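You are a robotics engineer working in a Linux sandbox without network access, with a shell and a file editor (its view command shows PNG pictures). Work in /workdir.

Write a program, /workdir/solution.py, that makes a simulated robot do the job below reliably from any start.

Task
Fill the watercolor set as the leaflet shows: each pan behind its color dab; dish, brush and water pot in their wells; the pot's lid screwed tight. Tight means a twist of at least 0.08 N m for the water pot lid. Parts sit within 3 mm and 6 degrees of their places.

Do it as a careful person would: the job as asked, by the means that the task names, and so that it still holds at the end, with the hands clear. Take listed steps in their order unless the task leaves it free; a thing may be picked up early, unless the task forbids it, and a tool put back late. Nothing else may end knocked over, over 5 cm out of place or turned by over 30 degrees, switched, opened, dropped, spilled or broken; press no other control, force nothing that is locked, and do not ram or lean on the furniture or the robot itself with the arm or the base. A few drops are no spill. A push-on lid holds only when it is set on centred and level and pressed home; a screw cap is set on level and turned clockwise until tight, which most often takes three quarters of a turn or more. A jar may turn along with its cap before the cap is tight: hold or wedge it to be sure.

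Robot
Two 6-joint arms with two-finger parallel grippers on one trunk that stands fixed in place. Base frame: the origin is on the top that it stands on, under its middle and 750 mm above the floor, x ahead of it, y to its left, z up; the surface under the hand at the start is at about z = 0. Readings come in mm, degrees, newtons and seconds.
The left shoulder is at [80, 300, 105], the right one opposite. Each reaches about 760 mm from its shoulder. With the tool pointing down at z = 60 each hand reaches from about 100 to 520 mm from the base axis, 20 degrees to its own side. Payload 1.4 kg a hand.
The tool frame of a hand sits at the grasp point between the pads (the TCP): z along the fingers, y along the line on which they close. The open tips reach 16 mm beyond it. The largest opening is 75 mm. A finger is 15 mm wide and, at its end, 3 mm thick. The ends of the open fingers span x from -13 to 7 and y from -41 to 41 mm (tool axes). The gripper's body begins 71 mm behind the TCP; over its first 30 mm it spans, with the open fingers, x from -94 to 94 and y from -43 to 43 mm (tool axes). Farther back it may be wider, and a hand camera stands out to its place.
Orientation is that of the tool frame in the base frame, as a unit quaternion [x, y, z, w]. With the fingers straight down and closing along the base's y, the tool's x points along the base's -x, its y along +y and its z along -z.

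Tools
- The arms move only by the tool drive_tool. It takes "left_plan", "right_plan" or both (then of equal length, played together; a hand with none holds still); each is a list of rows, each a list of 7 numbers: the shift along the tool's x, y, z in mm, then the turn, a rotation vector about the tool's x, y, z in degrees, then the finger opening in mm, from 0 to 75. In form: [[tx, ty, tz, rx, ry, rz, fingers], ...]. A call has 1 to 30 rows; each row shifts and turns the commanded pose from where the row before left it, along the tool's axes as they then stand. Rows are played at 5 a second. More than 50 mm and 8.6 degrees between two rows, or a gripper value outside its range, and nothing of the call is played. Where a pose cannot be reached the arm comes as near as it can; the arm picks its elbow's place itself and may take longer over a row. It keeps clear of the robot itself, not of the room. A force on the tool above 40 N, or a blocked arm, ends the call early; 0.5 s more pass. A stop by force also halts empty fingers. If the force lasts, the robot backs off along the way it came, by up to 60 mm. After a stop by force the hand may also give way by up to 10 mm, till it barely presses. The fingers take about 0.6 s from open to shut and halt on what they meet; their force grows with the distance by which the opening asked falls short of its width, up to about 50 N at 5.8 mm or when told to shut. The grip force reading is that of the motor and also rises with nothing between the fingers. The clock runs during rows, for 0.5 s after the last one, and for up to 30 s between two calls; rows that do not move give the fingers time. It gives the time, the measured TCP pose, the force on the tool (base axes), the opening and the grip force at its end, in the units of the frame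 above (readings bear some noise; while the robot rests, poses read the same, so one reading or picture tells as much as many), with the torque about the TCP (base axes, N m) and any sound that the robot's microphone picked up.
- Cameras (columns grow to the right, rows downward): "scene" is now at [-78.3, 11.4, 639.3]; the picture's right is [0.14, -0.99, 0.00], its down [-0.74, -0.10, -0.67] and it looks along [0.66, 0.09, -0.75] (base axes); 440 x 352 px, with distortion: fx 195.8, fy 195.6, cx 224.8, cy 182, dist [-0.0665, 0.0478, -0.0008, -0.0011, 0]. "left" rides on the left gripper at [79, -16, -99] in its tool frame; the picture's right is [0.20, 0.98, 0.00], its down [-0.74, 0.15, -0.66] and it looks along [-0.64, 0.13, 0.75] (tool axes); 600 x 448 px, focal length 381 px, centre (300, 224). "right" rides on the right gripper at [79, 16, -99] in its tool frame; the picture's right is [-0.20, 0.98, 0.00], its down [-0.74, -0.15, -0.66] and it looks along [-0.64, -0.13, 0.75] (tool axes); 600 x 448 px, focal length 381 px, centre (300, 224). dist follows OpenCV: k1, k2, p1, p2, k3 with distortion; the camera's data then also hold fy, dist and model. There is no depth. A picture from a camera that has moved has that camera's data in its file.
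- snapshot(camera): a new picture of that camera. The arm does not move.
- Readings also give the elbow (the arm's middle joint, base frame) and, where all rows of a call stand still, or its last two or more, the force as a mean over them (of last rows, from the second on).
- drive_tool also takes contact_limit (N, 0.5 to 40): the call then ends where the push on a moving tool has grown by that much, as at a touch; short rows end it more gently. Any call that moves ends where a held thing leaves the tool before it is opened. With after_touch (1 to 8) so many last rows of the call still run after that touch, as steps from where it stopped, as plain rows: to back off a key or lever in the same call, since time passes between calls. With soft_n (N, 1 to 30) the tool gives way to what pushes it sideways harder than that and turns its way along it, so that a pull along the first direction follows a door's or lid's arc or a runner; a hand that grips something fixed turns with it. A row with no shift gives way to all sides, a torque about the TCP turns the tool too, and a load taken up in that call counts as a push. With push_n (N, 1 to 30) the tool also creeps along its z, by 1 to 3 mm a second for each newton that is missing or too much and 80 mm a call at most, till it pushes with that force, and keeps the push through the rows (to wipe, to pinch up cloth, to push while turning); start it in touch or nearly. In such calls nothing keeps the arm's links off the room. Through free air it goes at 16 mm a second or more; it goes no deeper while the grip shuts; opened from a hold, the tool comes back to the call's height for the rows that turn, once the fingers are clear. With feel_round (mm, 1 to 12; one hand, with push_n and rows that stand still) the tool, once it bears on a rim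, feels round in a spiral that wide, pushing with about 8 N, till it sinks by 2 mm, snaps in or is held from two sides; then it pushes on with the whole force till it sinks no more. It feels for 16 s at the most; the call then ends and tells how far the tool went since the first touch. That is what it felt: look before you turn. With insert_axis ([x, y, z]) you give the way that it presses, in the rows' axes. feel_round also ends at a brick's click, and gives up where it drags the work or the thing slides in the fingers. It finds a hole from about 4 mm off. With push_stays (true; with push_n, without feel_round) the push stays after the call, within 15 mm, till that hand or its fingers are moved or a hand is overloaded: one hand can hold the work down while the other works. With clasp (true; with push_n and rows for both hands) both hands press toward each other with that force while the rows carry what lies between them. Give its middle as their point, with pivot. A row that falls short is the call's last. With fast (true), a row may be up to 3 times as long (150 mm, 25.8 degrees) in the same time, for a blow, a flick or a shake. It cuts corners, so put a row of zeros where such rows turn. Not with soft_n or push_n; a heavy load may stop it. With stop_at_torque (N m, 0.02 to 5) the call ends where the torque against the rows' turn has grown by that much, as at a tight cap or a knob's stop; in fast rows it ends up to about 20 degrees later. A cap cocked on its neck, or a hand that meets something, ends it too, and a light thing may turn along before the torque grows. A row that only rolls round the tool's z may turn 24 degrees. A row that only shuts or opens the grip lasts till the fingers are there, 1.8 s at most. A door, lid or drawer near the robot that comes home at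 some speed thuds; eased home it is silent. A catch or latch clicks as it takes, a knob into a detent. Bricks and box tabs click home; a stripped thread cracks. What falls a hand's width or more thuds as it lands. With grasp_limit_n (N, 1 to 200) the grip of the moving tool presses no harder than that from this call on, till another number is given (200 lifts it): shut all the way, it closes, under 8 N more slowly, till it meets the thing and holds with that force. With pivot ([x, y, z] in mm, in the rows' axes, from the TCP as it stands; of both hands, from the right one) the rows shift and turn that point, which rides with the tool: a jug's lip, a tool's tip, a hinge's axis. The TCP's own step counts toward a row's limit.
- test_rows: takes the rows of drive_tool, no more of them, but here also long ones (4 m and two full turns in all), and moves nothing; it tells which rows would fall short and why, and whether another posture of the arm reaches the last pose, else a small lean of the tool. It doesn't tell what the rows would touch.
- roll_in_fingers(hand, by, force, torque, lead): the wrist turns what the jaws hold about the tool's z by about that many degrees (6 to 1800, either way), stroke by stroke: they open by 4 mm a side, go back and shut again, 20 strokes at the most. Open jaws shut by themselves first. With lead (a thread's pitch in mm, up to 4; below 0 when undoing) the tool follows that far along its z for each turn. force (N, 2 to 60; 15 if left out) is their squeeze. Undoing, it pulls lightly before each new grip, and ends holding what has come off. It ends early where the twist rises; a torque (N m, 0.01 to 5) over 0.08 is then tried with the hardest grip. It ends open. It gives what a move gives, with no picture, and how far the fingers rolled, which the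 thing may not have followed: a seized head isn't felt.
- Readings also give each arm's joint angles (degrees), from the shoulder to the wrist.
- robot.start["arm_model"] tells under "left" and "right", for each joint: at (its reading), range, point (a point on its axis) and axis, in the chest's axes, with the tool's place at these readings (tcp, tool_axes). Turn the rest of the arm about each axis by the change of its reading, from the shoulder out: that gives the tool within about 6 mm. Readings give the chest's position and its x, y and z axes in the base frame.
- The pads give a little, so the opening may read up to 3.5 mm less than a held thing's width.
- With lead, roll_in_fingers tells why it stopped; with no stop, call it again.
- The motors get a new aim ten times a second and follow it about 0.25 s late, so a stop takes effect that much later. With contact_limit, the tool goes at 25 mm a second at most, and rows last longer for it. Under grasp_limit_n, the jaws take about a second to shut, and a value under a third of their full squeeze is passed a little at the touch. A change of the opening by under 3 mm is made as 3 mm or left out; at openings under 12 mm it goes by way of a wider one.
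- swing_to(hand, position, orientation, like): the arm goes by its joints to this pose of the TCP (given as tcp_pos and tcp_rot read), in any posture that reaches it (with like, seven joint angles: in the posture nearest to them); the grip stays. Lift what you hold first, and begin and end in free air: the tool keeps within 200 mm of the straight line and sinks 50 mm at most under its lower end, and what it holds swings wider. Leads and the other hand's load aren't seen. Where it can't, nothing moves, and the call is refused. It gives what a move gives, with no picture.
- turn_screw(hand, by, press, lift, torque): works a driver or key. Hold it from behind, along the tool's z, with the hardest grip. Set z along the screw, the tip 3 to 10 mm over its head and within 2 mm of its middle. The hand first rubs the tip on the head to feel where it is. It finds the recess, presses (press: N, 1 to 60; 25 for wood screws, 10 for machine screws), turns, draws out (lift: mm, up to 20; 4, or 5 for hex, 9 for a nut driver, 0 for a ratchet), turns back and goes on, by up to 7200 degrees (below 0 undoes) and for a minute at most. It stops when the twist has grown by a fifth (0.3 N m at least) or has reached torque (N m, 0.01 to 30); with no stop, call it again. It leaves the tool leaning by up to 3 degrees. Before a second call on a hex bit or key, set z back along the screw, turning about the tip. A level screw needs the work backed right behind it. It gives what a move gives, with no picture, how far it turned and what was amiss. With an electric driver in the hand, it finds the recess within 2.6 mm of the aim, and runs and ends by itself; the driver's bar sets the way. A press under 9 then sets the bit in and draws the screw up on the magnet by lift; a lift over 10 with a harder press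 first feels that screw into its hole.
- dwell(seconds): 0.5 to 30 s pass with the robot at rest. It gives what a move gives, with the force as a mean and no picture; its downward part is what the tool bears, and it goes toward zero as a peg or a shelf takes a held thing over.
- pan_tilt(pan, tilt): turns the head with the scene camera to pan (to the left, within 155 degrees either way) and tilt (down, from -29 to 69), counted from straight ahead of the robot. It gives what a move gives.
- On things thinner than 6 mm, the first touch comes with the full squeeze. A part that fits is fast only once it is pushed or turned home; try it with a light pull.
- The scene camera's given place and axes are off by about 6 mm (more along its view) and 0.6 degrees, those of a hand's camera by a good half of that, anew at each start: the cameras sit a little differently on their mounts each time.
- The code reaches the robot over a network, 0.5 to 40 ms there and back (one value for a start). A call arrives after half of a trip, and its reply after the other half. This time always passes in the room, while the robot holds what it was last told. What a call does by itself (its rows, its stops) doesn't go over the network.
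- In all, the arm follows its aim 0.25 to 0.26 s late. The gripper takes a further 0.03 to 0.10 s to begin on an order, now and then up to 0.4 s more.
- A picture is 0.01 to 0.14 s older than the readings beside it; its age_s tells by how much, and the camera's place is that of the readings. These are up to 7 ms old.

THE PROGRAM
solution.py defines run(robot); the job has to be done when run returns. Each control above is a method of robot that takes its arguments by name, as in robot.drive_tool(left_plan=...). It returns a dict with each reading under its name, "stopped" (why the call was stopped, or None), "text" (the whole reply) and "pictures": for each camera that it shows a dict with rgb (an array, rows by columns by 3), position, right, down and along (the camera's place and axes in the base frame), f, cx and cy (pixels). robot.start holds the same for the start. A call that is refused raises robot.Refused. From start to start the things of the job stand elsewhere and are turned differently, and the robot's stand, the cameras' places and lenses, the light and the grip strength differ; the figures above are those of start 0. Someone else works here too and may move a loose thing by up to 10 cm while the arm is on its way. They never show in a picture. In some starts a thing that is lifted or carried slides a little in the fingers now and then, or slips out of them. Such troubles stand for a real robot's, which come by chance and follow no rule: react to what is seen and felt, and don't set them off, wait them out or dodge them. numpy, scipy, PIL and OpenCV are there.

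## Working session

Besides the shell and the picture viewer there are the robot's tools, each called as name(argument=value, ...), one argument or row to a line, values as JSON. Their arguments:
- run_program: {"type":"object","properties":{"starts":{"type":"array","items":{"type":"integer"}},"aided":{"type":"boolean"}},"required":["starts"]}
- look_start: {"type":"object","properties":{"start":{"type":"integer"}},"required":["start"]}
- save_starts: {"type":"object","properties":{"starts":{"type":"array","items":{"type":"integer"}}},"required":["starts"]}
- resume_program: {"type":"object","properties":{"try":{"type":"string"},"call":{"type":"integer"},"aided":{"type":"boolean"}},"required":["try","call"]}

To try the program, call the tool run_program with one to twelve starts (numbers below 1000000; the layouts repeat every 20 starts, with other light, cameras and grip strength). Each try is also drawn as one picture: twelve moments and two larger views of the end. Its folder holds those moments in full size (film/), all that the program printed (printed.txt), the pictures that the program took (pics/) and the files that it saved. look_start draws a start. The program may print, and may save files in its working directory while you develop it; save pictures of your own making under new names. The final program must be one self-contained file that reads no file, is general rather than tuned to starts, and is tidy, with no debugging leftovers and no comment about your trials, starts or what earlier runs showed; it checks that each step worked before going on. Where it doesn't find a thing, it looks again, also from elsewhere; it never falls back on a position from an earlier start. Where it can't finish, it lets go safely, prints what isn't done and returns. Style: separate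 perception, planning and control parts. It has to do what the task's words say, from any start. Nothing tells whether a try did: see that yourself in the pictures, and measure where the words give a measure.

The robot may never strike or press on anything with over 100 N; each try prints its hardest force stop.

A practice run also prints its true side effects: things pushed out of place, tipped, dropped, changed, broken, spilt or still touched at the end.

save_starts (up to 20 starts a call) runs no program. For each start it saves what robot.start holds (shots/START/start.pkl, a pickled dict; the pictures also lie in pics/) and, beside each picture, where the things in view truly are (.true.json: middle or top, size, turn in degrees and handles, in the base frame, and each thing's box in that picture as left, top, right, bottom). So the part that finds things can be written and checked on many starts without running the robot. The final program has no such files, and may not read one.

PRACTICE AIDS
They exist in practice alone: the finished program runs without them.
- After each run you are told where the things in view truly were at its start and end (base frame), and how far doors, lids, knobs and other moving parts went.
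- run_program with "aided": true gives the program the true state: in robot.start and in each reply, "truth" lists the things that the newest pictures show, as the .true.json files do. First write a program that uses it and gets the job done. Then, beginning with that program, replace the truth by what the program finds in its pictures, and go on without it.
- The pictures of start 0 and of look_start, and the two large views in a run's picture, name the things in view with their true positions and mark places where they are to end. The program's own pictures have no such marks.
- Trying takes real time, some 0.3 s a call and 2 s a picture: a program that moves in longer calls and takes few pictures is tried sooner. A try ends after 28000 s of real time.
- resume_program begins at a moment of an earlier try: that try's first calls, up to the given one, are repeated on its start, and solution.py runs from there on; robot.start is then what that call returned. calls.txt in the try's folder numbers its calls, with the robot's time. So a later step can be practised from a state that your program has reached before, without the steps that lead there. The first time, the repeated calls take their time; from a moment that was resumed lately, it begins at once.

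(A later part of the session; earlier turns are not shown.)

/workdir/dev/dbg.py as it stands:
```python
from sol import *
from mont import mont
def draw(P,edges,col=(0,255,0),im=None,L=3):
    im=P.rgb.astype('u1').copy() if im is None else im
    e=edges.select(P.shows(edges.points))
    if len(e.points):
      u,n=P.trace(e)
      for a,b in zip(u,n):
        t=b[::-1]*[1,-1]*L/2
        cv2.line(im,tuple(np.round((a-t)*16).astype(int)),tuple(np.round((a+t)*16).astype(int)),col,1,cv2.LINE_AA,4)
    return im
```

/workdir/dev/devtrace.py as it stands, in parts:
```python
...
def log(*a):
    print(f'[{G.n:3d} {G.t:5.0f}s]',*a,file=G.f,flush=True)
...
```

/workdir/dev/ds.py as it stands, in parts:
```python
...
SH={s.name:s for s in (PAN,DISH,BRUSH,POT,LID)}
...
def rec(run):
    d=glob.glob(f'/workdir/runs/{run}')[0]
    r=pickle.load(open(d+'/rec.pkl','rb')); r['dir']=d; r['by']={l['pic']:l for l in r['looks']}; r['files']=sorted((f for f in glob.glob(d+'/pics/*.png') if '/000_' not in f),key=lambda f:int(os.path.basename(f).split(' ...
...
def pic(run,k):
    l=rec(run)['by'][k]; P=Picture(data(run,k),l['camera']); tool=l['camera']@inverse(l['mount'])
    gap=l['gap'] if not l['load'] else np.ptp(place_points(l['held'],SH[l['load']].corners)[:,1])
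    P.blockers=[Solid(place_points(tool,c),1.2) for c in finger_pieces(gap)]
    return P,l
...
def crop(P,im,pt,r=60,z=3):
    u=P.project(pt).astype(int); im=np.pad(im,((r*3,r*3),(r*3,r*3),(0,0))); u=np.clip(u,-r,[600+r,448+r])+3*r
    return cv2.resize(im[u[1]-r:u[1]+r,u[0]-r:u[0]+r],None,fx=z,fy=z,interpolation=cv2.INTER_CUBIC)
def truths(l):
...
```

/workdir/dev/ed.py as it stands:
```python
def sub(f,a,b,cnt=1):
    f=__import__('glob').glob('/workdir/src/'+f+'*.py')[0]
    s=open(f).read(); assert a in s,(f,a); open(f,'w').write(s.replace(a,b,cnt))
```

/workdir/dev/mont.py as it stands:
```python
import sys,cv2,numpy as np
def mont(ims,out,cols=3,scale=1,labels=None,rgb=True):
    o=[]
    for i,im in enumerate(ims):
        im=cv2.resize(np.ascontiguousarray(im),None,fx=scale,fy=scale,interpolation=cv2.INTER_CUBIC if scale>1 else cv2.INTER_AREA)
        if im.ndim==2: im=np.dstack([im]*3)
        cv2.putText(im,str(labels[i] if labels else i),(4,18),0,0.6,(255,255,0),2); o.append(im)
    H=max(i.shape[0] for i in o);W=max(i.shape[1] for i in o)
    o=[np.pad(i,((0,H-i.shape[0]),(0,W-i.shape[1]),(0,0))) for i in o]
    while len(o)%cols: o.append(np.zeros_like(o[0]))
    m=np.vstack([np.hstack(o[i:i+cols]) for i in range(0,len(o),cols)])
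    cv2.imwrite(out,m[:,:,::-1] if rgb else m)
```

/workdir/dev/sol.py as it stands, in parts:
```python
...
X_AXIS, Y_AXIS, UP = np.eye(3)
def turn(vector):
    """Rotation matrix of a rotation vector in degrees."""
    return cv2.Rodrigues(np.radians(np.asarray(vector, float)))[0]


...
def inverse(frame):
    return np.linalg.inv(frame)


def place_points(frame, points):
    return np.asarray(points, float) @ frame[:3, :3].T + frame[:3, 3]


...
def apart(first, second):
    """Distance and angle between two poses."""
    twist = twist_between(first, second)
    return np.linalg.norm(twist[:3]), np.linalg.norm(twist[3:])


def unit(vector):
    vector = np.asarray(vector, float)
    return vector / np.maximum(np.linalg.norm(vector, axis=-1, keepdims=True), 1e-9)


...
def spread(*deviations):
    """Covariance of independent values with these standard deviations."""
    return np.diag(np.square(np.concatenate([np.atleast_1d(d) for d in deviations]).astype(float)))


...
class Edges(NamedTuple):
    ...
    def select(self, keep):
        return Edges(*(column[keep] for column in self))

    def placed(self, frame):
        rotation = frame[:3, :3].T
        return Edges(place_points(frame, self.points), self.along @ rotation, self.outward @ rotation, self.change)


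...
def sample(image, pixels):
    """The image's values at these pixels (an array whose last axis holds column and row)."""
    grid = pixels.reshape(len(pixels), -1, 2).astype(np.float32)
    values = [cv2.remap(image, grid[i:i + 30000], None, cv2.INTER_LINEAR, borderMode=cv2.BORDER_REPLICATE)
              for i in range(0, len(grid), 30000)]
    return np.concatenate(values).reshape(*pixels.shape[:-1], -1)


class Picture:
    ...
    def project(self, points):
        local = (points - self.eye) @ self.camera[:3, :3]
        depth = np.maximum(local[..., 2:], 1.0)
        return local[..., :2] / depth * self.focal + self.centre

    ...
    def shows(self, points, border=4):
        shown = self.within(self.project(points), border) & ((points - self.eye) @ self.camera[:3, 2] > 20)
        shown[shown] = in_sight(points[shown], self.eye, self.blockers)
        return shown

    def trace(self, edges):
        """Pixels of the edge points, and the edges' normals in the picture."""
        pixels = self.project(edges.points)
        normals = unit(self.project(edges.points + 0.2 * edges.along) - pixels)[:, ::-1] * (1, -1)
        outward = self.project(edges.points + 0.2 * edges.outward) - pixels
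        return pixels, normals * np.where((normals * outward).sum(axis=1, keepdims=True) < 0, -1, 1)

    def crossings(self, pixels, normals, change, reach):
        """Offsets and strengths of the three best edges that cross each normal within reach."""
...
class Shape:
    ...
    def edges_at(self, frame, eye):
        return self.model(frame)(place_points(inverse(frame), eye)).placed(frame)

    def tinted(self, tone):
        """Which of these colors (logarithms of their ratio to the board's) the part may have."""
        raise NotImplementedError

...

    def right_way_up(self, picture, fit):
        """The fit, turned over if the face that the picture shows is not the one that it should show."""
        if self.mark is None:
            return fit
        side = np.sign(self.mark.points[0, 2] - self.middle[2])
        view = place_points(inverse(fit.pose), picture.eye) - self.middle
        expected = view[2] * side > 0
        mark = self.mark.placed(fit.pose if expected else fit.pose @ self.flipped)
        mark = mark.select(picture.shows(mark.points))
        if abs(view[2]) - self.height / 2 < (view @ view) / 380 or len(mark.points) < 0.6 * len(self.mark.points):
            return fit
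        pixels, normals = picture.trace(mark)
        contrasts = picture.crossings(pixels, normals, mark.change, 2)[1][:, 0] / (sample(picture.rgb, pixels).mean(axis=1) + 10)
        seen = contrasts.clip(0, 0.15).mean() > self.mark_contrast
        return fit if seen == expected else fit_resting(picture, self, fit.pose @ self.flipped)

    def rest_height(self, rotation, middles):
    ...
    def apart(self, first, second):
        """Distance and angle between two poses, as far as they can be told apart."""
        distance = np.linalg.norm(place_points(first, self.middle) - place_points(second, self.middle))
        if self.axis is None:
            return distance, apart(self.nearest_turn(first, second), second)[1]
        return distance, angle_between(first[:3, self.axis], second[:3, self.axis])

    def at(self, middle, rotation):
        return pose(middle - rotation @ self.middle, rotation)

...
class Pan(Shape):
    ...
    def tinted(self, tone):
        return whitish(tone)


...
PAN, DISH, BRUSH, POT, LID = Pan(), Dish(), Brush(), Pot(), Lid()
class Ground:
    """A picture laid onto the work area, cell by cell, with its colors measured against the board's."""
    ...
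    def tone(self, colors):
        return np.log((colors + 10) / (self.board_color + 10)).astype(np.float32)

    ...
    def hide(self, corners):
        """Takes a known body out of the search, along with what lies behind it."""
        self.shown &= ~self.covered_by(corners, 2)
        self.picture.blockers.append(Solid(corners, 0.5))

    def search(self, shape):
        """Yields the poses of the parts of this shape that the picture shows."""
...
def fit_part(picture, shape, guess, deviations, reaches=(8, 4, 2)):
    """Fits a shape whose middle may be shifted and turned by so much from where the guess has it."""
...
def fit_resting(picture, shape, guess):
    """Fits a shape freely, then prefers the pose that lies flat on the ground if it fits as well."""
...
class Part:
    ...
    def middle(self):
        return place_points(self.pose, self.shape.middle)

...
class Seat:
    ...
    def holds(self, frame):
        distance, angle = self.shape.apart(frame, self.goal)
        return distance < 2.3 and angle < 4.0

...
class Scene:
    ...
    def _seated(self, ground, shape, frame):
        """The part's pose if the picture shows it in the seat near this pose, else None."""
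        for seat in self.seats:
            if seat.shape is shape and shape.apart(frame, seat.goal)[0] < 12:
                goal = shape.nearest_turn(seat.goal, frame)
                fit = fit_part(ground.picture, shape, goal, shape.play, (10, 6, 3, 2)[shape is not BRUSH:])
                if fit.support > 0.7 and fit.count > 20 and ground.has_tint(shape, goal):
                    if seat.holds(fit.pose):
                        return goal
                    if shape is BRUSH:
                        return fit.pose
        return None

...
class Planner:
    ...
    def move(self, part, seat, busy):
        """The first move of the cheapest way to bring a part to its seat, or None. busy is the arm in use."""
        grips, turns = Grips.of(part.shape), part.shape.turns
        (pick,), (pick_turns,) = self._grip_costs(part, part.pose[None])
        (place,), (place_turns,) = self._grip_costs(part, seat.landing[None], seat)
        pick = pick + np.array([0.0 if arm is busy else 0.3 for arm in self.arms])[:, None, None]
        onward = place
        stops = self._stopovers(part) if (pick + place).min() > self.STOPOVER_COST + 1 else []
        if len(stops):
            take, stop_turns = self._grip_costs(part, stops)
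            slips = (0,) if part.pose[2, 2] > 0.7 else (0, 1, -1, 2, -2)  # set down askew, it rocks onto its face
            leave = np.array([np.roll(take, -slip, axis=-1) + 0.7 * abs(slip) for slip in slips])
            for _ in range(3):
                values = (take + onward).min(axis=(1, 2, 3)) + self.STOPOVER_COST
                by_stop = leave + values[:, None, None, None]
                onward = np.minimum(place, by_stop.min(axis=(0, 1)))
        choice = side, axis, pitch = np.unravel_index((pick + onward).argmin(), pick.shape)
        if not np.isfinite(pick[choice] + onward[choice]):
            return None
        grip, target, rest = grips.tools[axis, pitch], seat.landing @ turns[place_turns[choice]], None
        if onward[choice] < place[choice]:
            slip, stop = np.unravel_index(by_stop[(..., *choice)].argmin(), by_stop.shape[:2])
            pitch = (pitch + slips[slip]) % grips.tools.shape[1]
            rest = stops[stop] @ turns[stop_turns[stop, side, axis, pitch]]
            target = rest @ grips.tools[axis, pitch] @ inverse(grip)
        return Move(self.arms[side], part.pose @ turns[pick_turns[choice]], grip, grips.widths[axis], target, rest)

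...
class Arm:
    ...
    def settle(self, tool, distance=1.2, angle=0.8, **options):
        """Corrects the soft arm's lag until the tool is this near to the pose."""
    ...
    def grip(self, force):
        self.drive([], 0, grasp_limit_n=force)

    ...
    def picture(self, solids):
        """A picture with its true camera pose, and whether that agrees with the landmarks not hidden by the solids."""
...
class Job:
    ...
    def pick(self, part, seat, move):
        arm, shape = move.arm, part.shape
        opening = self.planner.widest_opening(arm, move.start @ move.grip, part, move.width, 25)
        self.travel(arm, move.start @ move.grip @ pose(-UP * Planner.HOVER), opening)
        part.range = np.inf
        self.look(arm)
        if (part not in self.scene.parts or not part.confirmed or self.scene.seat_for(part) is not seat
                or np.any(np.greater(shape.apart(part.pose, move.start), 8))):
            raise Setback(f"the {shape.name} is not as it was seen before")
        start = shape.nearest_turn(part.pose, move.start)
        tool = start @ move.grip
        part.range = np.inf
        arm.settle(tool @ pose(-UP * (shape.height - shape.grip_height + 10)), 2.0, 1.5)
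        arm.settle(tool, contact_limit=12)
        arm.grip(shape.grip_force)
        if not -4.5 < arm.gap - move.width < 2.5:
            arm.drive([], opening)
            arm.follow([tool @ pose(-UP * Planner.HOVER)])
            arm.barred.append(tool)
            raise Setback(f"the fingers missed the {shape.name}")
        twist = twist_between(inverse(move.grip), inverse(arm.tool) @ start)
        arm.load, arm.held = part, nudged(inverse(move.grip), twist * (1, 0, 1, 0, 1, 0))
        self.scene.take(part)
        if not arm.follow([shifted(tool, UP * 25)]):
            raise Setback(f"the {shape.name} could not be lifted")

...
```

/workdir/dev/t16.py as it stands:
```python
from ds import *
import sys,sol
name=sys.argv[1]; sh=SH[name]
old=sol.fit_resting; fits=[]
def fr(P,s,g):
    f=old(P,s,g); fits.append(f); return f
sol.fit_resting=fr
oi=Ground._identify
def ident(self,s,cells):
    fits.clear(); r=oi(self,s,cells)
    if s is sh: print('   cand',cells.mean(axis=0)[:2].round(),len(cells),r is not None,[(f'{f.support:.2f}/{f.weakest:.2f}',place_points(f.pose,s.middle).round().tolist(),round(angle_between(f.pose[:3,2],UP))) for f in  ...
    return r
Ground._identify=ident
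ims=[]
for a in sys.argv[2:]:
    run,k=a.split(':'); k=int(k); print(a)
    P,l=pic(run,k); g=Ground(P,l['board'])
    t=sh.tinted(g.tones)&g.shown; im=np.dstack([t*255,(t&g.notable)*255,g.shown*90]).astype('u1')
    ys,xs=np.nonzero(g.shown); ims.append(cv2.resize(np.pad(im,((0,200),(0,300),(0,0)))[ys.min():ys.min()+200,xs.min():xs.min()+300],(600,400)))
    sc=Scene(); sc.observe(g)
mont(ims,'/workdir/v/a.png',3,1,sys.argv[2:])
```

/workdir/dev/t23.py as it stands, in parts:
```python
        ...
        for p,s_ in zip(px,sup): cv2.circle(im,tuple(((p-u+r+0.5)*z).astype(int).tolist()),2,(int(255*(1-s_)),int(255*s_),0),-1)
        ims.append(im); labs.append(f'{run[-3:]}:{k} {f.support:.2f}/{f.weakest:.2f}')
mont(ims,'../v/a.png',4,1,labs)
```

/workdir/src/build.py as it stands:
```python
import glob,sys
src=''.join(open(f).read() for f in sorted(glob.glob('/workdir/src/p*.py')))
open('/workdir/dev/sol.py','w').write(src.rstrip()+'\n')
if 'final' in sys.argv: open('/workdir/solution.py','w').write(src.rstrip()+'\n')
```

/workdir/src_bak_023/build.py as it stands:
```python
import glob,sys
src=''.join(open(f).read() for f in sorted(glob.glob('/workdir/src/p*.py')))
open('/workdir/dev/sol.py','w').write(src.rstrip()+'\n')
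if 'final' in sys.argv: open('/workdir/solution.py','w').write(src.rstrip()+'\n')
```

```bash
cd /workdir/dev; python3 - <<'E'
from ed import sub
sub('p6','''            leave = np.array([np.roll(take, -slip, axis=-1) + 0.7 * abs(slip) for slip in slips])
''','''            risk = np.where(stops[:, 2, 2] > 0.7, 0.4, 1.2)[:, None, None, None]
            leave = np.array([np.roll(take, -slip, axis=-1) + risk * slip ** 2 for slip in slips])
''')
sub('p4','''    def right_way_up(self, picture, fit):
        """The fit, turned over if the face that the picture shows is not the one that it should show."""
        if self.mark is None:
            return fit
        side = np.sign(self.mark.points[0, 2] - self.middle[2])
        view = place_points(inverse(fit.pose), picture.eye) - self.middle
        expected = view[2] * side > 0
        mark = self.mark.placed(fit.pose if expected else fit.pose @ self.flipped)
        mark = mark.select(picture.shows(mark.points))
        if abs(view[2]) - self.height / 2 < (view @ view) / 380 or len(mark.points) < 0.6 * len(self.mark.points):
            return fit
        pixels, normals = picture.trace(mark)
        contrasts = picture.crossings(pixels, normals, mark.change, 2)[1][:, 0] / (sample(picture.rgb, pixels).mean(axis=1) + 10)
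        seen = contrasts.clip(0, 0.15).mean() > self.mark_contrast
        return fit if seen == expected else fit_resting(picture, self, fit.pose @ self.flipped)
''','''    def is_flipped(self, picture, frame):
        """Whether the picture plainly shows the other face than a part with this pose would."""
        if self.mark is None:
            return False
        view = place_points(inverse(frame), picture.eye) - self.middle
        expected = view[2] * (self.mark.points[0, 2] - self.middle[2]) > 0
        mark = self.mark.placed(frame if expected else frame @ self.flipped)
        mark = mark.select(picture.shows(mark.points))
        if abs(view[2]) - self.height / 2 < (view @ view) / 380 or len(mark.points) < 0.6 * len(self.mark.points):
            return False
        pixels, normals = picture.trace(mark)
        strengths = picture.crossings(pixels, normals, mark.change, 2)[1][:, 0]
        contrasts = strengths / (sample(picture.rgb, pixels).mean(axis=1) + 10)
        return (contrasts.clip(0, 0.15).mean() > self.mark_contrast) != expected

    def right_way_up(self, picture, fit):
        """The fit, turned over if the picture calls for that."""
        return fit_resting(picture, self, fit.pose @ self.flipped) if self.is_flipped(picture, fit.pose) else fit
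''')
sub('p5','''                    if seat.holds(fit.pose):
''','''                    if seat.holds(fit.pose) and not shape.is_flipped(ground.picture, fit.pose):
''')
sub('p8','''        arm.settle(tool, contact_limit=12)
        arm.grip(shape.grip_force)
        if not -4.5 < arm.gap - move.width < 2.5:
''','''        arm.settle(tool, contact_limit=12)
        arrived = apart(arm.tool, tool)[0] < max(4.0, 0.4 * shape.height)
        if arrived:
            arm.grip(shape.grip_force)
        if not (arrived and -4.5 < arm.gap - move.width < 2.5):
''')
E
cd ..; python3 src/build.py; cd dev; python3 - <<'E'
# how far off did the pick approaches end in earlier runs?
import glob,re,numpy as np
v=[]
for f in glob.glob('../runs/0[12][4678]*/log.txt')+glob.glob('../runs/023*/log.txt'):
    L=open(f).read().split('\n')
    for a,b in zip(L,L[1:]):
        if 'settle' in a and 'grip gap' in b:
            e=np.array(re.search(r'err \[(.*?)\]',a).group(1).split(),float); v.append((np.linalg.norm(e[:3]),f.split('/')[2],a[:110],b[-20:]))
v.sort(reverse=True); print(len(v)); [print(x) for x in v[:14]]
E
grep -n "brush" ../runs/018_start64/log.txt | cut -c1-170 | head -20;  grep -n "brush" ../runs/018_start70/log.txt | cut -c1-170 | head -20; cat cfg_drop.py
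```

```text
650
(np.float64(14.393401265857907), '018_start60', '[679  1496s]    settle 1 calls err [-1.4 -4.5 13.6 -1.7  0.3 -0.3] F [-0.5 -0.2  1.2]', '99s]    grip gap 0.0')
(np.float64(2.7820855486487113), '017_start48', '[316   565s]    settle 3 calls err [-0.6 -0.3 -2.7  0.2  0.4 -0.2] F [ 2.  -0.4  0. ]', '67s]    grip gap 6.7')
(np.float64(2.1283796653792764), '018_start60', '[374   861s]    settle 3 calls err [-0.7  0.2 -2.  -0.   0.  -0.2] F [-0.8  1.4  0.2]', '3s]    grip gap 31.3')
(np.float64(2.1260291625469296), '017_start46', '[369   665s]    settle 3 calls err [-0.4  0.6 -2.   0.1  0.1  0. ] F [ 0.6  0.3 -0.1]', '68s]    grip gap 6.7')
(np.float64(1.9416487838947598), '017_start57', '[370   697s]    settle 3 calls err [-0.9  1.   1.4 -0.1 -0.2  0.2] F [-2.2 -2.1 19. ]', '99s]    grip gap 6.4')
(np.float64(1.8627936010197157), '018_start76', '[120   195s]    settle 3 calls err [ 0.3  0.7 -1.7  0.   0.2  0.1] F [ 1.9 -0.8 -0.1]', '8s]    grip gap 31.4')
(np.float64(1.835755975068582), '018_start60', '[880  1864s]    settle 3 calls err [-0.2 -0.3  1.8 -0.2 -0.2 -0. ] F [ 1.6 -3.  15.2]', '66s]    grip gap 6.7')
(np.float64(1.8248287590894658), '018_start70', '[562  1061s]    settle 3 calls err [-1.   0.8 -1.3  0.1 -0.1 -0.3] F [ 0.6 -2.7  0.5]', '3s]    grip gap 31.9')
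(np.float64(1.8165902124584952), '024_start139', '[341   626s]    settle 3 calls err [-0.5  0.7 -1.6 -0.1  0.4 -0. ] F [ 1.2 -1.7  0. ]', '9s]    grip gap 35.7')
(np.float64(1.711724276862369), '016_start23', '[365   657s]    settle 3 calls err [-0.6  0.1 -1.6 -0.1 -0.1  0.1] F [ 0.4 -0.9  0.6]', '9s]    grip gap 32.1')
(np.float64(1.6401219466856725), '024_start118', '[369   696s]    settle 3 calls err [-0.8  0.3 -1.4  0.2  0.2 -0. ] F [ 0.9 -1.6 -0.2]', '7s]    grip gap 31.8')
(np.float64(1.5937377450509227), '016_start23', '[201   368s]    settle 3 calls err [ 0.5 -0.2 -1.5 -0.   0.2  0.3] F [-1.1  0.3  0. ]', '1s]    grip gap 31.5')
(np.float64(1.51657508881031), '024_start118', '[348   660s]    settle 3 calls err [-0.1  0.2 -1.5 -0.1  0.2 -0.1] F [ 1.   1.2 -0.1]', '2s]    grip gap 35.4')
(np.float64(1.5), '024_start74', '[115   240s]    settle 3 calls err [-0.2  0.5 -1.4  0.  -0.1  0.1] F [ 1.3  0.8 -0.4]', '2s]    grip gap 31.4')
11:[ 20    26s]      new brush [124.7  -0.   22.8] y-90 t0 ERR[ 0.4 -0.  -0.2] dy0.2 tt11 rinf
15:[ 22    32s]      upd brush [124.9   0.2  22.9] y-91 t0 ERR[ 0.6  0.2 -0.1] dy-0.7 tt11 r319
173:[113   212s]      upd brush [123.2   2.6  24.1] y-92 t2 ERR[-1.1  2.6  1.1] dy-1.8 tt13 r219
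195:[130   247s]      GONE brush [122.6   1.4  24.8] y-94 t4 ERR[-1.7  1.4  1.8] dy-3.6 tt14
214:[145   269s]      new brush [124.6   0.3  23.1] y-90 t0 ERR[0.3 0.3 0.1] dy-0.0 tt14 rinf
218:[147   272s]      upd brush [124.6   0.3  22.9] y-90 t0 ERR[ 0.3  0.3 -0.1] dy-0.0 tt14 r220
232:[157   292s]      upd brush [124.5   0.2  23. ] y-90 t0 ERR[ 0.2  0.2 -0. ] dy0.0 tt14 r187
237:[160   298s]      upd brush [124.5   0.3  22.9] y-90 t0 ERR[ 0.2  0.3 -0.1] dy0.2 tt15 r171
255:[173   316s]      upd brush [124.5   0.3  23. ] y-90 t0 ERR[ 0.2  0.3 -0. ] dy-0.1 tt15 r175
260:[178   324s]      upd brush [124.4   0.3  22.9] y-90 t0 ERR[ 0.1  0.3 -0.1] dy0.1 tt15 r160
265:[182   327s]      upd brush [124.5   0.3  23. ] y-90 t0 ERR[ 0.2  0.3 -0. ] dy-0.1 tt15 r187
497:[372   631s] FILL brush
498:[372   631s] PLAN brush: left w8.0 brush [124.4   0.7  23.1] y-90 t0 ERR[0.1 0.7 0.1] dy-0.1 tt15 tilt 0->0 rest None cpu 0.0
504:[375   642s]      upd brush [124.4   0.4  22.9] y-90 t0 ERR[ 0.1  0.4 -0.1] dy0.1 tt15 r168
508:[382   652s] TESTDROP brush at [54.4 14.7 46.6]
954:[685  1249s] FILL brush
1074:[758  1436s] FILL brush
37:[ 35    67s]      new brush [124.4   0.1  22.9] y-90 t0 ERR[ 0.1  0.1 -0.1] dy-0.4 tt11 rinf
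54:[ 41    80s]      upd brush [124.5  -0.1  22.9] y-90 t0 ERR[ 0.2 -0.1 -0.1] dy-0.3 tt11 r248
269:[183   337s]      upd brush [124.3   0.1  22.9] y-90 t0 ERR[-0.   0.1 -0.1] dy-0.1 tt15 r185
274:[187   341s]      upd brush [123.8   3.1  23.7] y-89 t2 ERR[-0.5  3.1  0.7] dy0.9 tt15 r212
289:[198   365s]      upd brush [124.4   0.2  22.8] y-90 t0 ERR[ 0.1  0.2 -0.2] dy0.0 tt15 r186
294:[201   372s]      upd brush [124.4   0.2  22.8] y-90 t0 ERR[ 0.1  0.2 -0.2] dy0.1 tt15 r171
312:[216   393s]      upd brush [124.4   0.1  22.8] y-90 t0 ERR[ 0.1  0.1 -0.2] dy0.1 tt15 r177
317:[221   401s]      upd brush [124.3   0.2  22.9] y-90 t0 ERR[ 0.   0.2 -0.1] dy0.1 tt15 r162
528:[392   728s] FILL brush
529:[392   728s] PLAN brush: left w8.0 brush [124.4   0.4  22.9] y-90 t0 ERR[ 0.1  0.4 -0.1] dy-0.0 tt15 tilt 0->0 rest None cpu 0.0
535:[396   745s]      upd brush [124.4   0.6  22.9] y-90 t0 ERR[ 0.1  0.6 -0.1] dy0.0 tt15 r170
539:[403   755s] TESTDROP brush at [37.  20.  48.7]
707:[515   990s]      new brush [71.5 55.5 36.1] y91 t2 rinf
711:[517   992s]      upd brush [71.6 59.4 35.8] y91 t2 r194
779:[578  1076s]      GONE brush [71.6 59.4 35.8] y91 t2
790:[584  1083s]      new brush [72.  17.7 35.9] y-89 t2 ERR[-4.3  6.7 12.9] dy0.6 tt35 rinf
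794:[586  1086s]      GONE brush [72.  17.7 35.9] y-89 t2 ERR[-4.3  6.7 12.9] dy0.6 tt35
938:[674  1283s] FILL brush
1057:[742  1446s] FILL brush
1152:[806  1605s]      new brush [72.1 16.4 34.5] y-90 t0 ERR[-4.2  5.4 11.5] dy0.2 tt35 rinf
# practice only: lets go of loads on the way, to rehearse the recovery
import sol, devtrace
from sol import *
from devtrace import log,G
def main(robot):
    rng=np.random.default_rng(int(abs(robot.start['left_tcp_pos'][0]*1000+robot.start['right_tcp_pos'][1]*77)))
    old=Job.carry; count={}
    def carry(job,arm,frame):
        name=arm.load.shape.name; p=0.45 if name=='pan' else 0.75
        far=np.linalg.norm(frame[:3,3]-arm.load_pose[:3,3])>45
        if far and count.get(name,0)<(6 if name=='pan' else 1) and rng.random()<p:
            count[name]=count.get(name,0)+1
            route=job.planner.route(arm,frame@inverse(arm.held),arm.gap)
            k=int(np.clip(len(route)*rng.uniform(0.35,1.0),1,len(route)-1))
            plan=[arm.calibration.reading_for(t) for t in route[:k+1]]
            real=arm.robot
            class R:
                def drive_tool(s,**kw):
                    key=arm.hand+'_plan'; rows=kw[key]
                    if rows[-1][:6]==[0]*6:
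                        for r in rows[-3:]: r[6]=min(arm.load_width()+5,75)
                    return real.drive_tool(**kw)
            arm.robot=R(); arm.drive(plan); arm.robot=real
            log('TESTDROP',name,'at',arm.load_pose[:3,3]); arm.drive([],0)
            raise Setback('test drop')
        return old(job,arm,frame)
    Job.carry=carry
    sol.run(robot)
```

```bash
cd /workdir/dev; cat > t26.py <<'E'
# views of the dropped brush
from ds import *
import sys
ims=[];labs=[]
for run in sys.argv[1:]:
    r=rec(run); c=[]
    for l in r['looks']:
        if not l['truth'] or l['load']: continue
        for x in l['truth']:
            if x['name']=='short wash brush':
                m=np.array(x['centre'])-l['origin']
                if abs(m[0]-124.3)>5 and np.hypot(m[0]+52,m[1]-40)>3: c.append((l['pic'],m,x['yaw'],np.linalg.norm(m-l['camera'][:3,3])))
    c=[x for x in c if x[3]<240]
    print(run,[(a,b.round().tolist(),y,round(d)) for a,b,y,d in c][:30:3])
    for k,m,y,d in c[:12:2]:
        P,l=pic(run,k); ims.append(P.rgb.astype('u1')); labs.append(f'{run[-3:]}:{k}')
mont(ims,'../v/a.png',4,0.75,labs)
E
python3 t26.py 018_start64 018_start70
```

```text
018_start64 [(102, [91.0, 9.0, 16.0], -90.0, 203), (161, [91.0, 9.0, 16.0], -90.0, 154), (246, [91.0, 9.0, 16.0], -90.0, 204)]
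018_start70 [(110, [76.0, 11.0, 23.0], -90.0, 216), (125, [76.0, 11.0, 23.0], -90.0, 226), (154, [76.0, 11.0, 23.0], -90.0, 216), (161, [76.0, 11.0, 23.0], -90.0, 238), (173, [76.0, 11.0, 23.0], -90.0, 194), (176, [76.0, 11.0, 23.0], -90.0, 238), (180, [76.0, 11.0, 23.0], -90.0, 229), (211, [76.0, 11.0, 23.0], -90.0, 213), (249, [76.0, 11.0, 23.0], -90.0, 213), (265, [76.0, 11.0, 23.0], -90.0, 224)]
```

View /workdir/v/a.png

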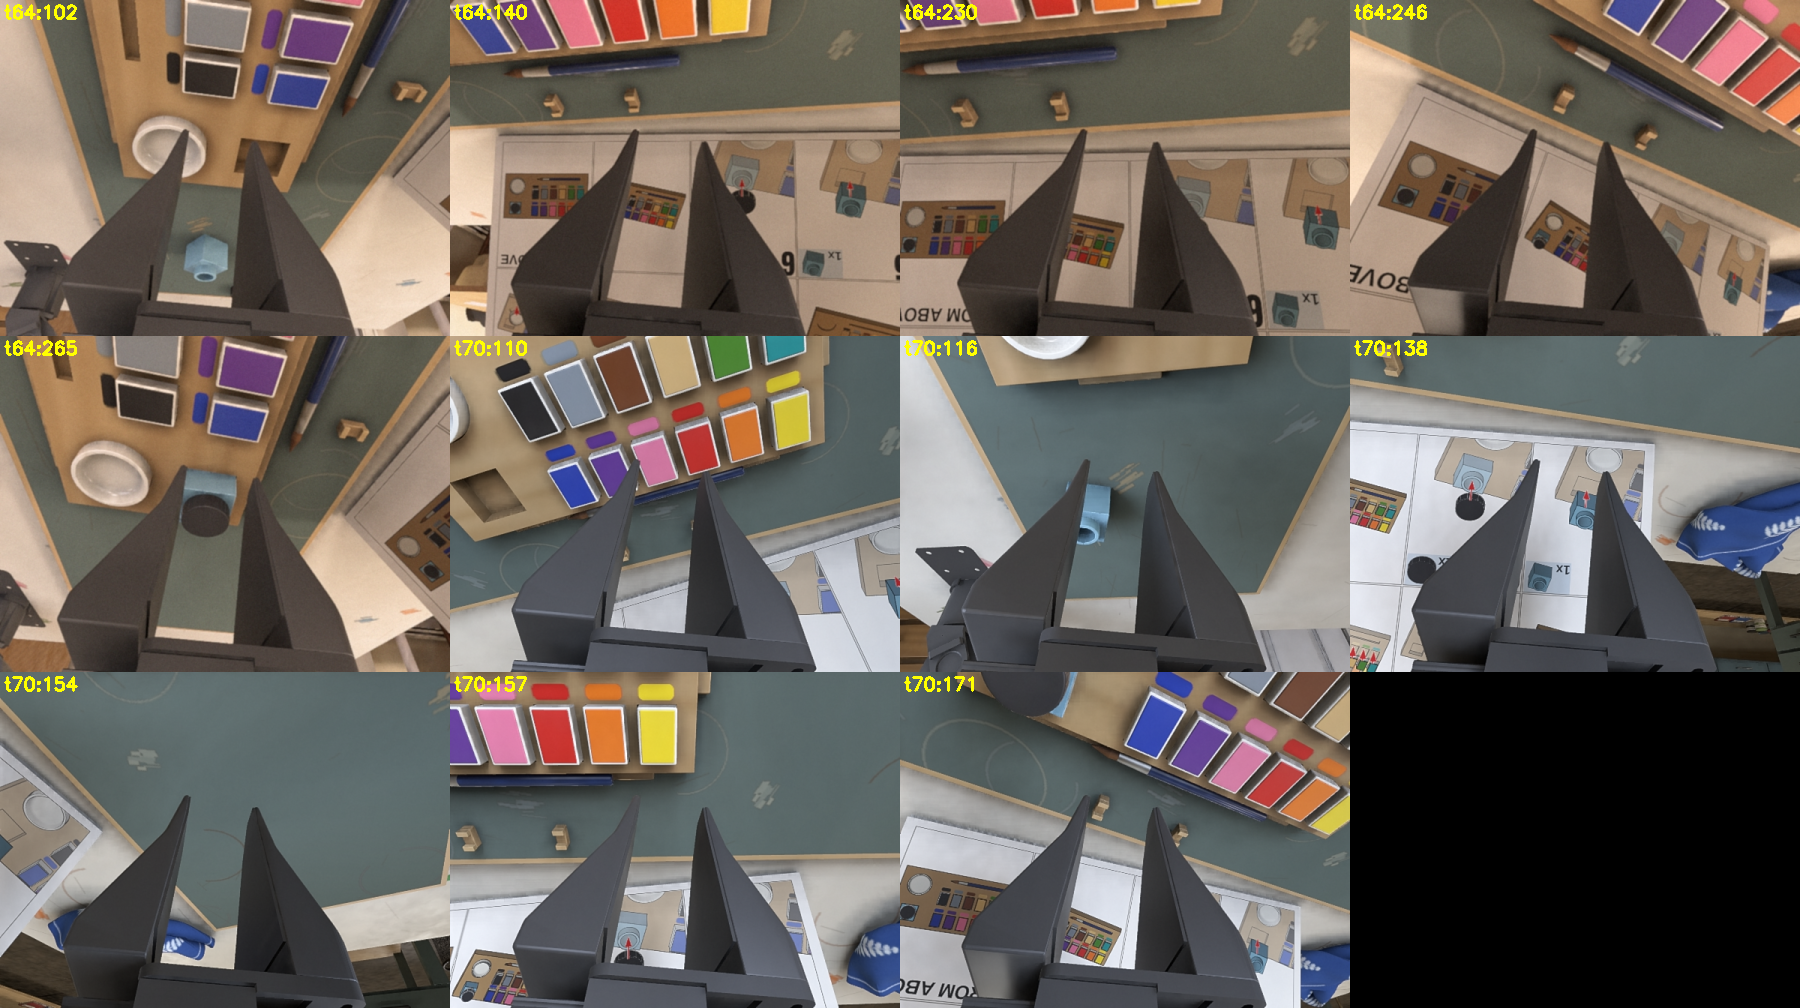

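```bash
cd /workdir/dev; python3 t16.py brush 018_start64:140 018_start64:230 018_start64:246 018_start64:102 018_start70:110 018_start70:171 2>&1 | cut -c1-200; python3 - <<'E'
from ds import *
for k in (140,230,246,102):
    l=rec('018_start64')['by'][k]
    print(k,l['camera'][:3,3], len(l['before']),len(l['after']))
print([ (x['name'],np.array(x['centre'])-l['origin'],x.get('size')) for x in rec('018_start64')['start']['truth'] if 'pan' not in x['name'] or 'holder' in x['name']])
E
grep -n "pic140\|pic230\|pic246\|pic102 " ../runs/018_start64/log.txt | cut -c1-150
```

```text
018_start64:140
   cand [ 55. -36.] 278 False [('0.39/0.04', [56.0, 34.0, 38.0], 4), ('0.36/0.09', [58.0, -17.0, 34.0], 0)]
   cand [82.  1.] 125 False [('0.54/0.08', [68.0, 11.0, 43.0], 7), ('0.52/0.07', [69.0, 3.0, 40.0], 5)]
   cand [89. 56.] 96 False [('0.52/0.13', [90.0, 9.0, 16.0], 0), ('0.52/0.13', [90.0, 9.0, 16.0], 0)]
018_start64:230
   cand [77. -7.] 134 False [('0.13/0.12', [107.0, 24.0, 34.0], 0), ('0.13/0.12', [93.0, 17.0, 34.0], 0)]
   cand [90. 53.] 121 False [('0.64/0.53', [91.0, 8.0, 16.0], 0), ('0.46/0.17', [90.0, 8.0, 16.0], 0)]
018_start64:246
   cand [52. -2.] 196 False [('0.22/0.11', [49.0, -13.0, 34.0], 0), ('0.17/0.08', [49.0, -13.0, 34.0], 0)]
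   cand [91.  2.] 94 False [('0.41/0.14', [89.0, 9.0, 16.0], 0), ('0.38/0.12', [89.0, 9.0, 16.0], 0)]
   cand [91. 46.] 69 False [('0.65/0.56', [92.0, 9.0, 16.0], 0), ('0.38/0.14', [89.0, 9.0, 16.0], 0)]
018_start64:102
   cand [89. -3.] 71 False [('0.49/0.14', [84.0, -34.0, 16.0], 0), ('0.48/0.10', [83.0, -36.0, 18.0], 2)]
018_start70:110
   cand [ 41. -12.] 156 False [('0.37/0.06', [61.0, -13.0, 32.0], 5), ('0.26/0.14', [75.0, -19.0, 32.0], 5)]
   cand [80. 21.] 70 False [('0.51/0.13', [72.0, 16.0, 34.0], 0), ('0.51/0.13', [72.0, 16.0, 34.0], 0)]
018_start70:171
   cand [ 58. -11.] 350 False [('0.23/0.21', [47.0, -14.0, 34.0], 0), ('0.20/0.13', [43.0, -16.0, 34.0], 0)]
   cand [ 31. -22.] 90 False [('0.29/0.05', [36.0, 10.0, 34.0], 0), ('0.28/0.04', [36.0, -16.0, 34.0], 0)]
   cand [79. 32.] 68 False [('0.36/0.20', [67.0, 49.0, 34.0], 0), ('0.34/0.19', [67.0, 49.0, 34.0], 0)]
140 [-33.46 101.36 196.51] 15 15
230 [ 15.37  94.   186.84] 15 15
246 [ 22.92 -75.79 188.3 ] 15 15
102 [ -4.96  51.29 189.32] 15 15
[('square water pot', array([   9.3, -268. ,   33. ]), [36.0, 36.0, 41.0]), ('short wash brush', array([124.3,   0. ,  23. ]), [140.0, 8.0, 8.0]), ('small mixing dish', array([ -73.7, -334. ,   20. ]), [52.0, 52.0, 15.0]), ('water pot lid', array([  72.3, -396. ,   18. ]), [33.0, 33.0, 12.0]), ('watercolor set leaflet', array([281.3,  73. , 133. ]), [420.0, 193.0, 265.0]), ('watercolor board', array([20.3,  0. , 12. ]), [880.0, 270.0, 23.0])]
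518:[390   662s] look left pic102 at [  1.3 -39.3 100.1] sup 0.94 n 143 corr [ 0.3  0.1  0.2  0.   0.1 -0. ] cpu 0.4 parts 15
658:[481   831s] look left pic140 at [ 69.4  80.8 124.4] sup 0.80 n 71 corr [ 0.6  0.2  0.4 -0.  -0.   0.1] cpu 0.5 parts 15
1034:[739  1388s] look left pic230 at [105.7  80.4  98.1] sup 0.93 n 57 corr [-0.3  0.1  0.3  0.1 -0.   0.1] cpu 0.5 parts 15
1102:[777  1487s] look left pic246 at [106.  -37.5  99.8] sup 0.94 n 76 corr [-0.2  0.4  0.1  0.   0.   0.1] cpu 0.9 parts 15
```

```bash
cd /workdir/dev; cat > t27.py <<'E'
# per-edge-point support of the brush at the best fit near the truth
from ds import *
import sys
ims=[];labs=[]
for a in sys.argv[1:]:
    run,k=a.split(':'); k=int(k); sh=BRUSH
    P,l=pic(run,k); g=Ground(P,l['board'])
    for s,fr,tilt in truths(l):
        if s is not sh: continue
        mid=place_points(fr,sh.middle)
        f=max((fit_part(P,sh,sh.at(mid,turn((0,0,y))@fr[:3,:3]),spread([1]*3,[1,1,1]),(4,2)) for y in (0,180)),key=lambda f:f.merit)
        e=sh.edges_at(f.pose,P.eye); e=e.select(P.shows(e.points))
        px,n=P.trace(e); off,st=P.crossings(px,n,e.change,2); sup=np.minimum(4*np.clip((st-2)/10,0,1),1)*np.exp(-(off/1.1)**2); sup=sup.max(1)
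        r=170; z=450/r
        im=crop(P,P.rgb.astype('u1'),mid,r,z); u=np.clip(P.project(mid).astype(int),-r,[600+r,448+r])
        im=(255*(im/im.max())**0.7).astype('u1')
        for p,s_ in zip(px,sup): cv2.circle(im,tuple(((p-u+r+0.5)*z).astype(int).tolist()),2,(int(255*(1-s_)),int(255*s_),0),-1)
        ims.append(im[250:650]); labs.append(f'{run[-3:]}:{k} {f.support:.2f}/{f.weakest:.2f}')
mont(ims,'../v/a.png',2,1,labs)
E
python3 t27.py 018_start64:140 018_start64:230 018_start64:246 018_start70:171
```

```text
(no output)
```

View /workdir/v/a.png

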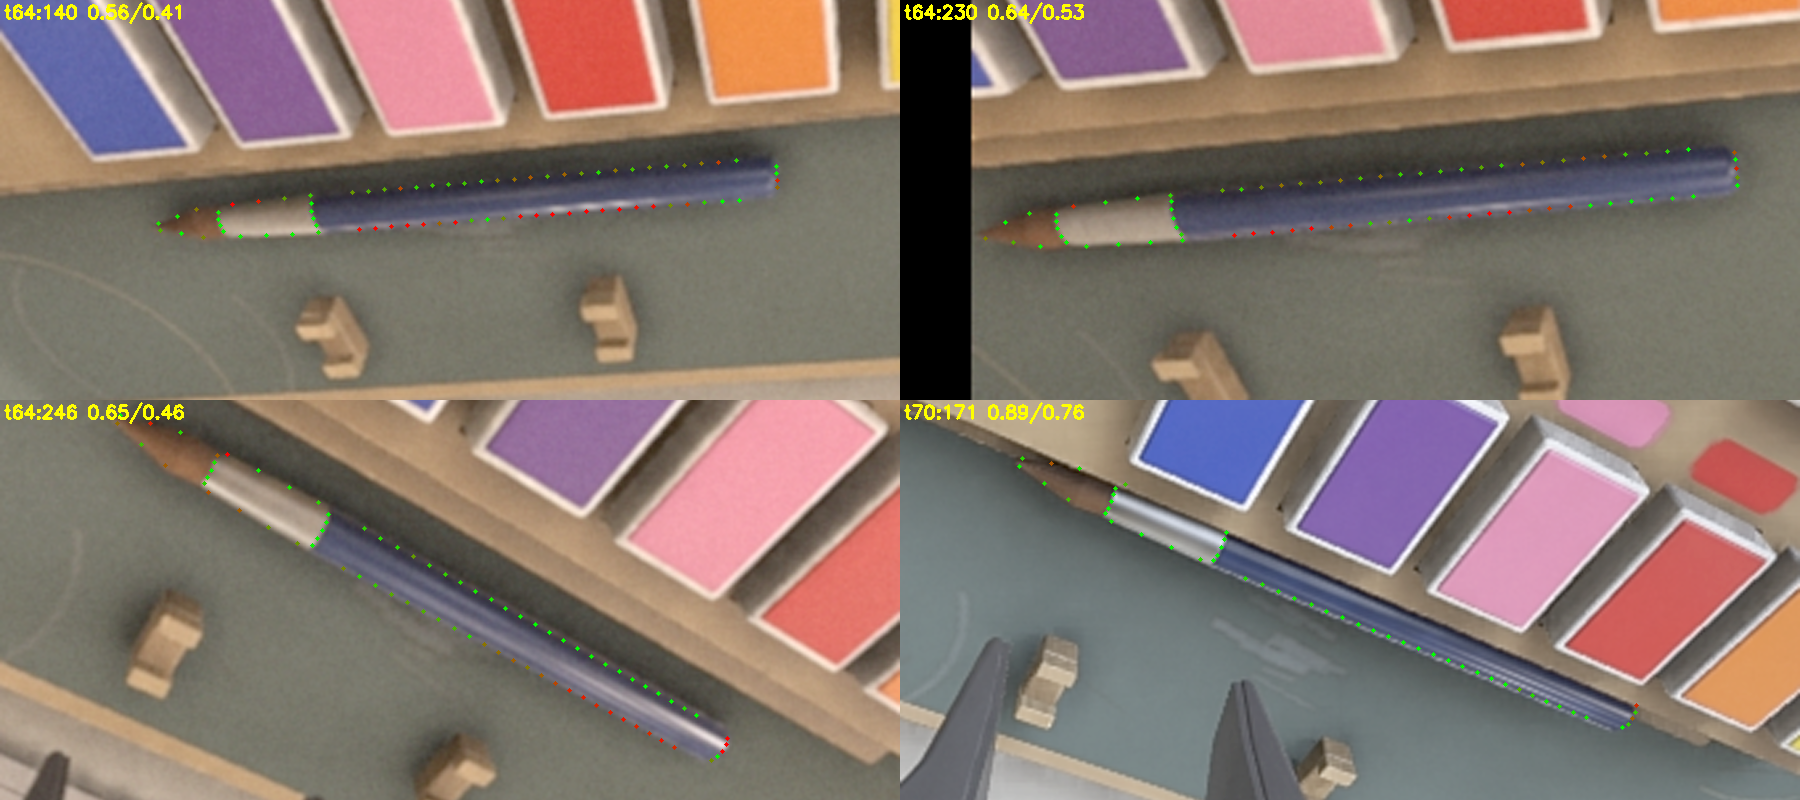

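```bash
cd /workdir/dev; cat > t28.py <<'E'
# true and false brush candidates
from ds import *
import sys,sol
sol.YELLOWER=unit(eval(sys.argv[1]))*float(sys.argv[2])
rows=[]; fits=[]
old=sol.fit_resting
def fr(P,s,g):
    f=old(P,s,g); fits.append(f); return f
sol.fit_resting=fr
for run in sys.argv[4:]:
    r=rec(run)
    for l in r['looks'][4::int(sys.argv[3])]:
        if not l['truth'] or l['load'] or l['origin'] is None: continue
        if abs(l['camera'][1,3])>260: continue
        P,l=pic(run,l['pic']); g=Ground(P,l['board']); T=[t for t in truths(l) if t[0] is BRUSH]
        for n,fr_,rg in l['before']:
            if n!='brush': g.hide(place_points(fr_,SH[n].corners))
        fits.clear(); found=list(g.search(BRUSH))
        vis=T and np.linalg.norm(place_points(T[0][1],BRUSH.middle)-P.eye)<280 and P.shows(BRUSH.edges_at(T[0][1],P.eye).points+UP*4).mean()>0.85
        P,l=pic(run,l['pic']); g=Ground(P,l['board'])
        best={}
        for f in fits:
            if f.count<0.7*len(BRUSH.edges_at(f.pose,P.eye).points): continue
            true=bool(T) and np.linalg.norm(P.project(place_points(f.pose,BRUSH.middle))-P.project(place_points(T[0][1],BRUSH.middle)))<7
            def tones(xs):
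                pts=place_points(f.pose,np.array([(x,y,4) for x in xs for y in (-2,0,2)],float)); pts=pts[P.shows(pts+UP*4)]
                return g.tone(sample(P.rgb,P.project(pts)[:,None])[:,0]) if len(pts) else np.zeros((1,3))
            h=BRUSH.tinted(tones(range(-66,28,4))).mean(); fe=np.median(tones(range(34,50,3)),axis=0)
            if true not in best or f.support>best[true][0]: best[true]=(f.support,f.weakest,h,fe,place_points(f.pose,BRUSH.middle))
        rows.append((run,l['pic'],bool(vis),T and place_points(T[0][1],BRUSH.middle),best))
    rec.cache_clear()
pickle.dump(rows,open(f'brush_{sys.argv[1]}.pkl','wb'))
tr=[r[4].get(True,(0,0,0)) for r in rows if r[2]]; fa=[r[4][False] for r in rows if False in r[4]]
print(sys.argv[1:3],'visible',len(tr),'support',np.percentile([t[0] for t in tr],[5,10,20,30,50]),'weakest',np.percentile([t[1] for t in tr],[5,10,20,30,50]),'tint',np.percentile([t[2] for t in tr if t[0]],[1,5,10,20,50]))
print(' false',len(fa),'support',np.percentile([t[0] for t in fa],[50,80,90,95,100]))
for t in sorted(fa,key=lambda t:-t[0])[:10]: print('   ',np.round(t[:3],2),t[3],t[4])
E
R="018_start64 018_start70 024_start74 024_start119 024_start102 024_start139 017_start48"
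time (python3 t28.py "[0.5,0.55,-0.65]" 1 3 $R > /tmp/a.txt & python3 t28.py "[0.4,0.45,-0.8]" 1.5 3 $R > /tmp/b.txt; wait); cat /tmp/a.txt /tmp/b.txt
```

```text
['[0.5,0.55,-0.65]', '1'] visible 10 support [0. 0. 0. 0. 0.] weakest [0. 0. 0. 0. 0.] tint [0.26 0.29 0.33 0.42 0.77]
 false 52 support [0.52 0.7  0.75 0.78 0.88]
    [0.88 0.61 0.99] [-0.   -0.17 -0.21] [72.18 13.83 35.21]
    [0.86 0.32 0.71] [ 0.27 -0.14 -0.38] [-53.1   23.9   35.89]
    [0.8  0.32 0.91] [ 0.33  0.07 -0.05] [-52.98  34.    36.69]
    [0.77 0.22 0.96] [0. 0. 0.] [123.4    7.75  24.51]
    [0.76 0.31 0.92] [0. 0. 0.] [124.3   10.2   22.86]
    [0.75 0.24 0.91] [0.39 0.18 0.13] [-52.99  36.75  38.99]
    [0.74 0.65 1.  ] [0.06 0.08 0.06] [121.91  44.53  27.  ]
    [0.73 0.18 0.92] [-0.51 -0.44  0.01] [122.42  12.65  26.23]
    [0.73 0.62 1.  ] [0. 0. 0.] [124.43  42.03  22.97]
    [0.71 0.46 0.15] [ 0.12 -0.    0.08] [138.46  -2.84  16.19]
['[0.4,0.45,-0.8]', '1.5'] visible 4 support [0. 0. 0. 0. 0.] weakest [0. 0. 0. 0. 0.] tint [0.54 0.54 0.54 0.54 0.54]
 false 52 support [0.59 0.73 0.78 0.82 0.92]
    [0.92 0.47 0.72] [ 0.25 -0.16 -0.41] [-54.35  10.59  40.83]
    [0.84 0.42 0.7 ] [ 0.24 -0.17 -0.4 ] [-53.36  22.11  36.8 ]
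    [0.83 0.65 1.  ] [0. 0. 0.] [124.51  42.02  23.01]
    [0.81 0.23 0.92] [0. 0. 0.] [124.46   9.36  23.04]
    [0.79 0.74 1.  ] [0.09 0.11 0.09] [124.38  41.07  22.91]
    [0.78 0.59 1.  ] [-0.05 -0.36 -0.57] [71.34 53.78 37.98]
    [0.78 0.76 1.  ] [0.06 0.08 0.05] [124.49  41.29  22.96]
    [0.77 0.42 0.96] [0.29 0.13 0.03] [122.81  -7.94  25.04]
    [0.75 0.35 0.96] [0.09 0.1  0.07] [124.54  45.83  22.99]
    [0.74 0.2  0.91] [ 0.05 -0.09 -0.15] [121.92  -8.55  25.75]
real	0m42.067s
user	1m19.522s
sys	0m1.696s
```

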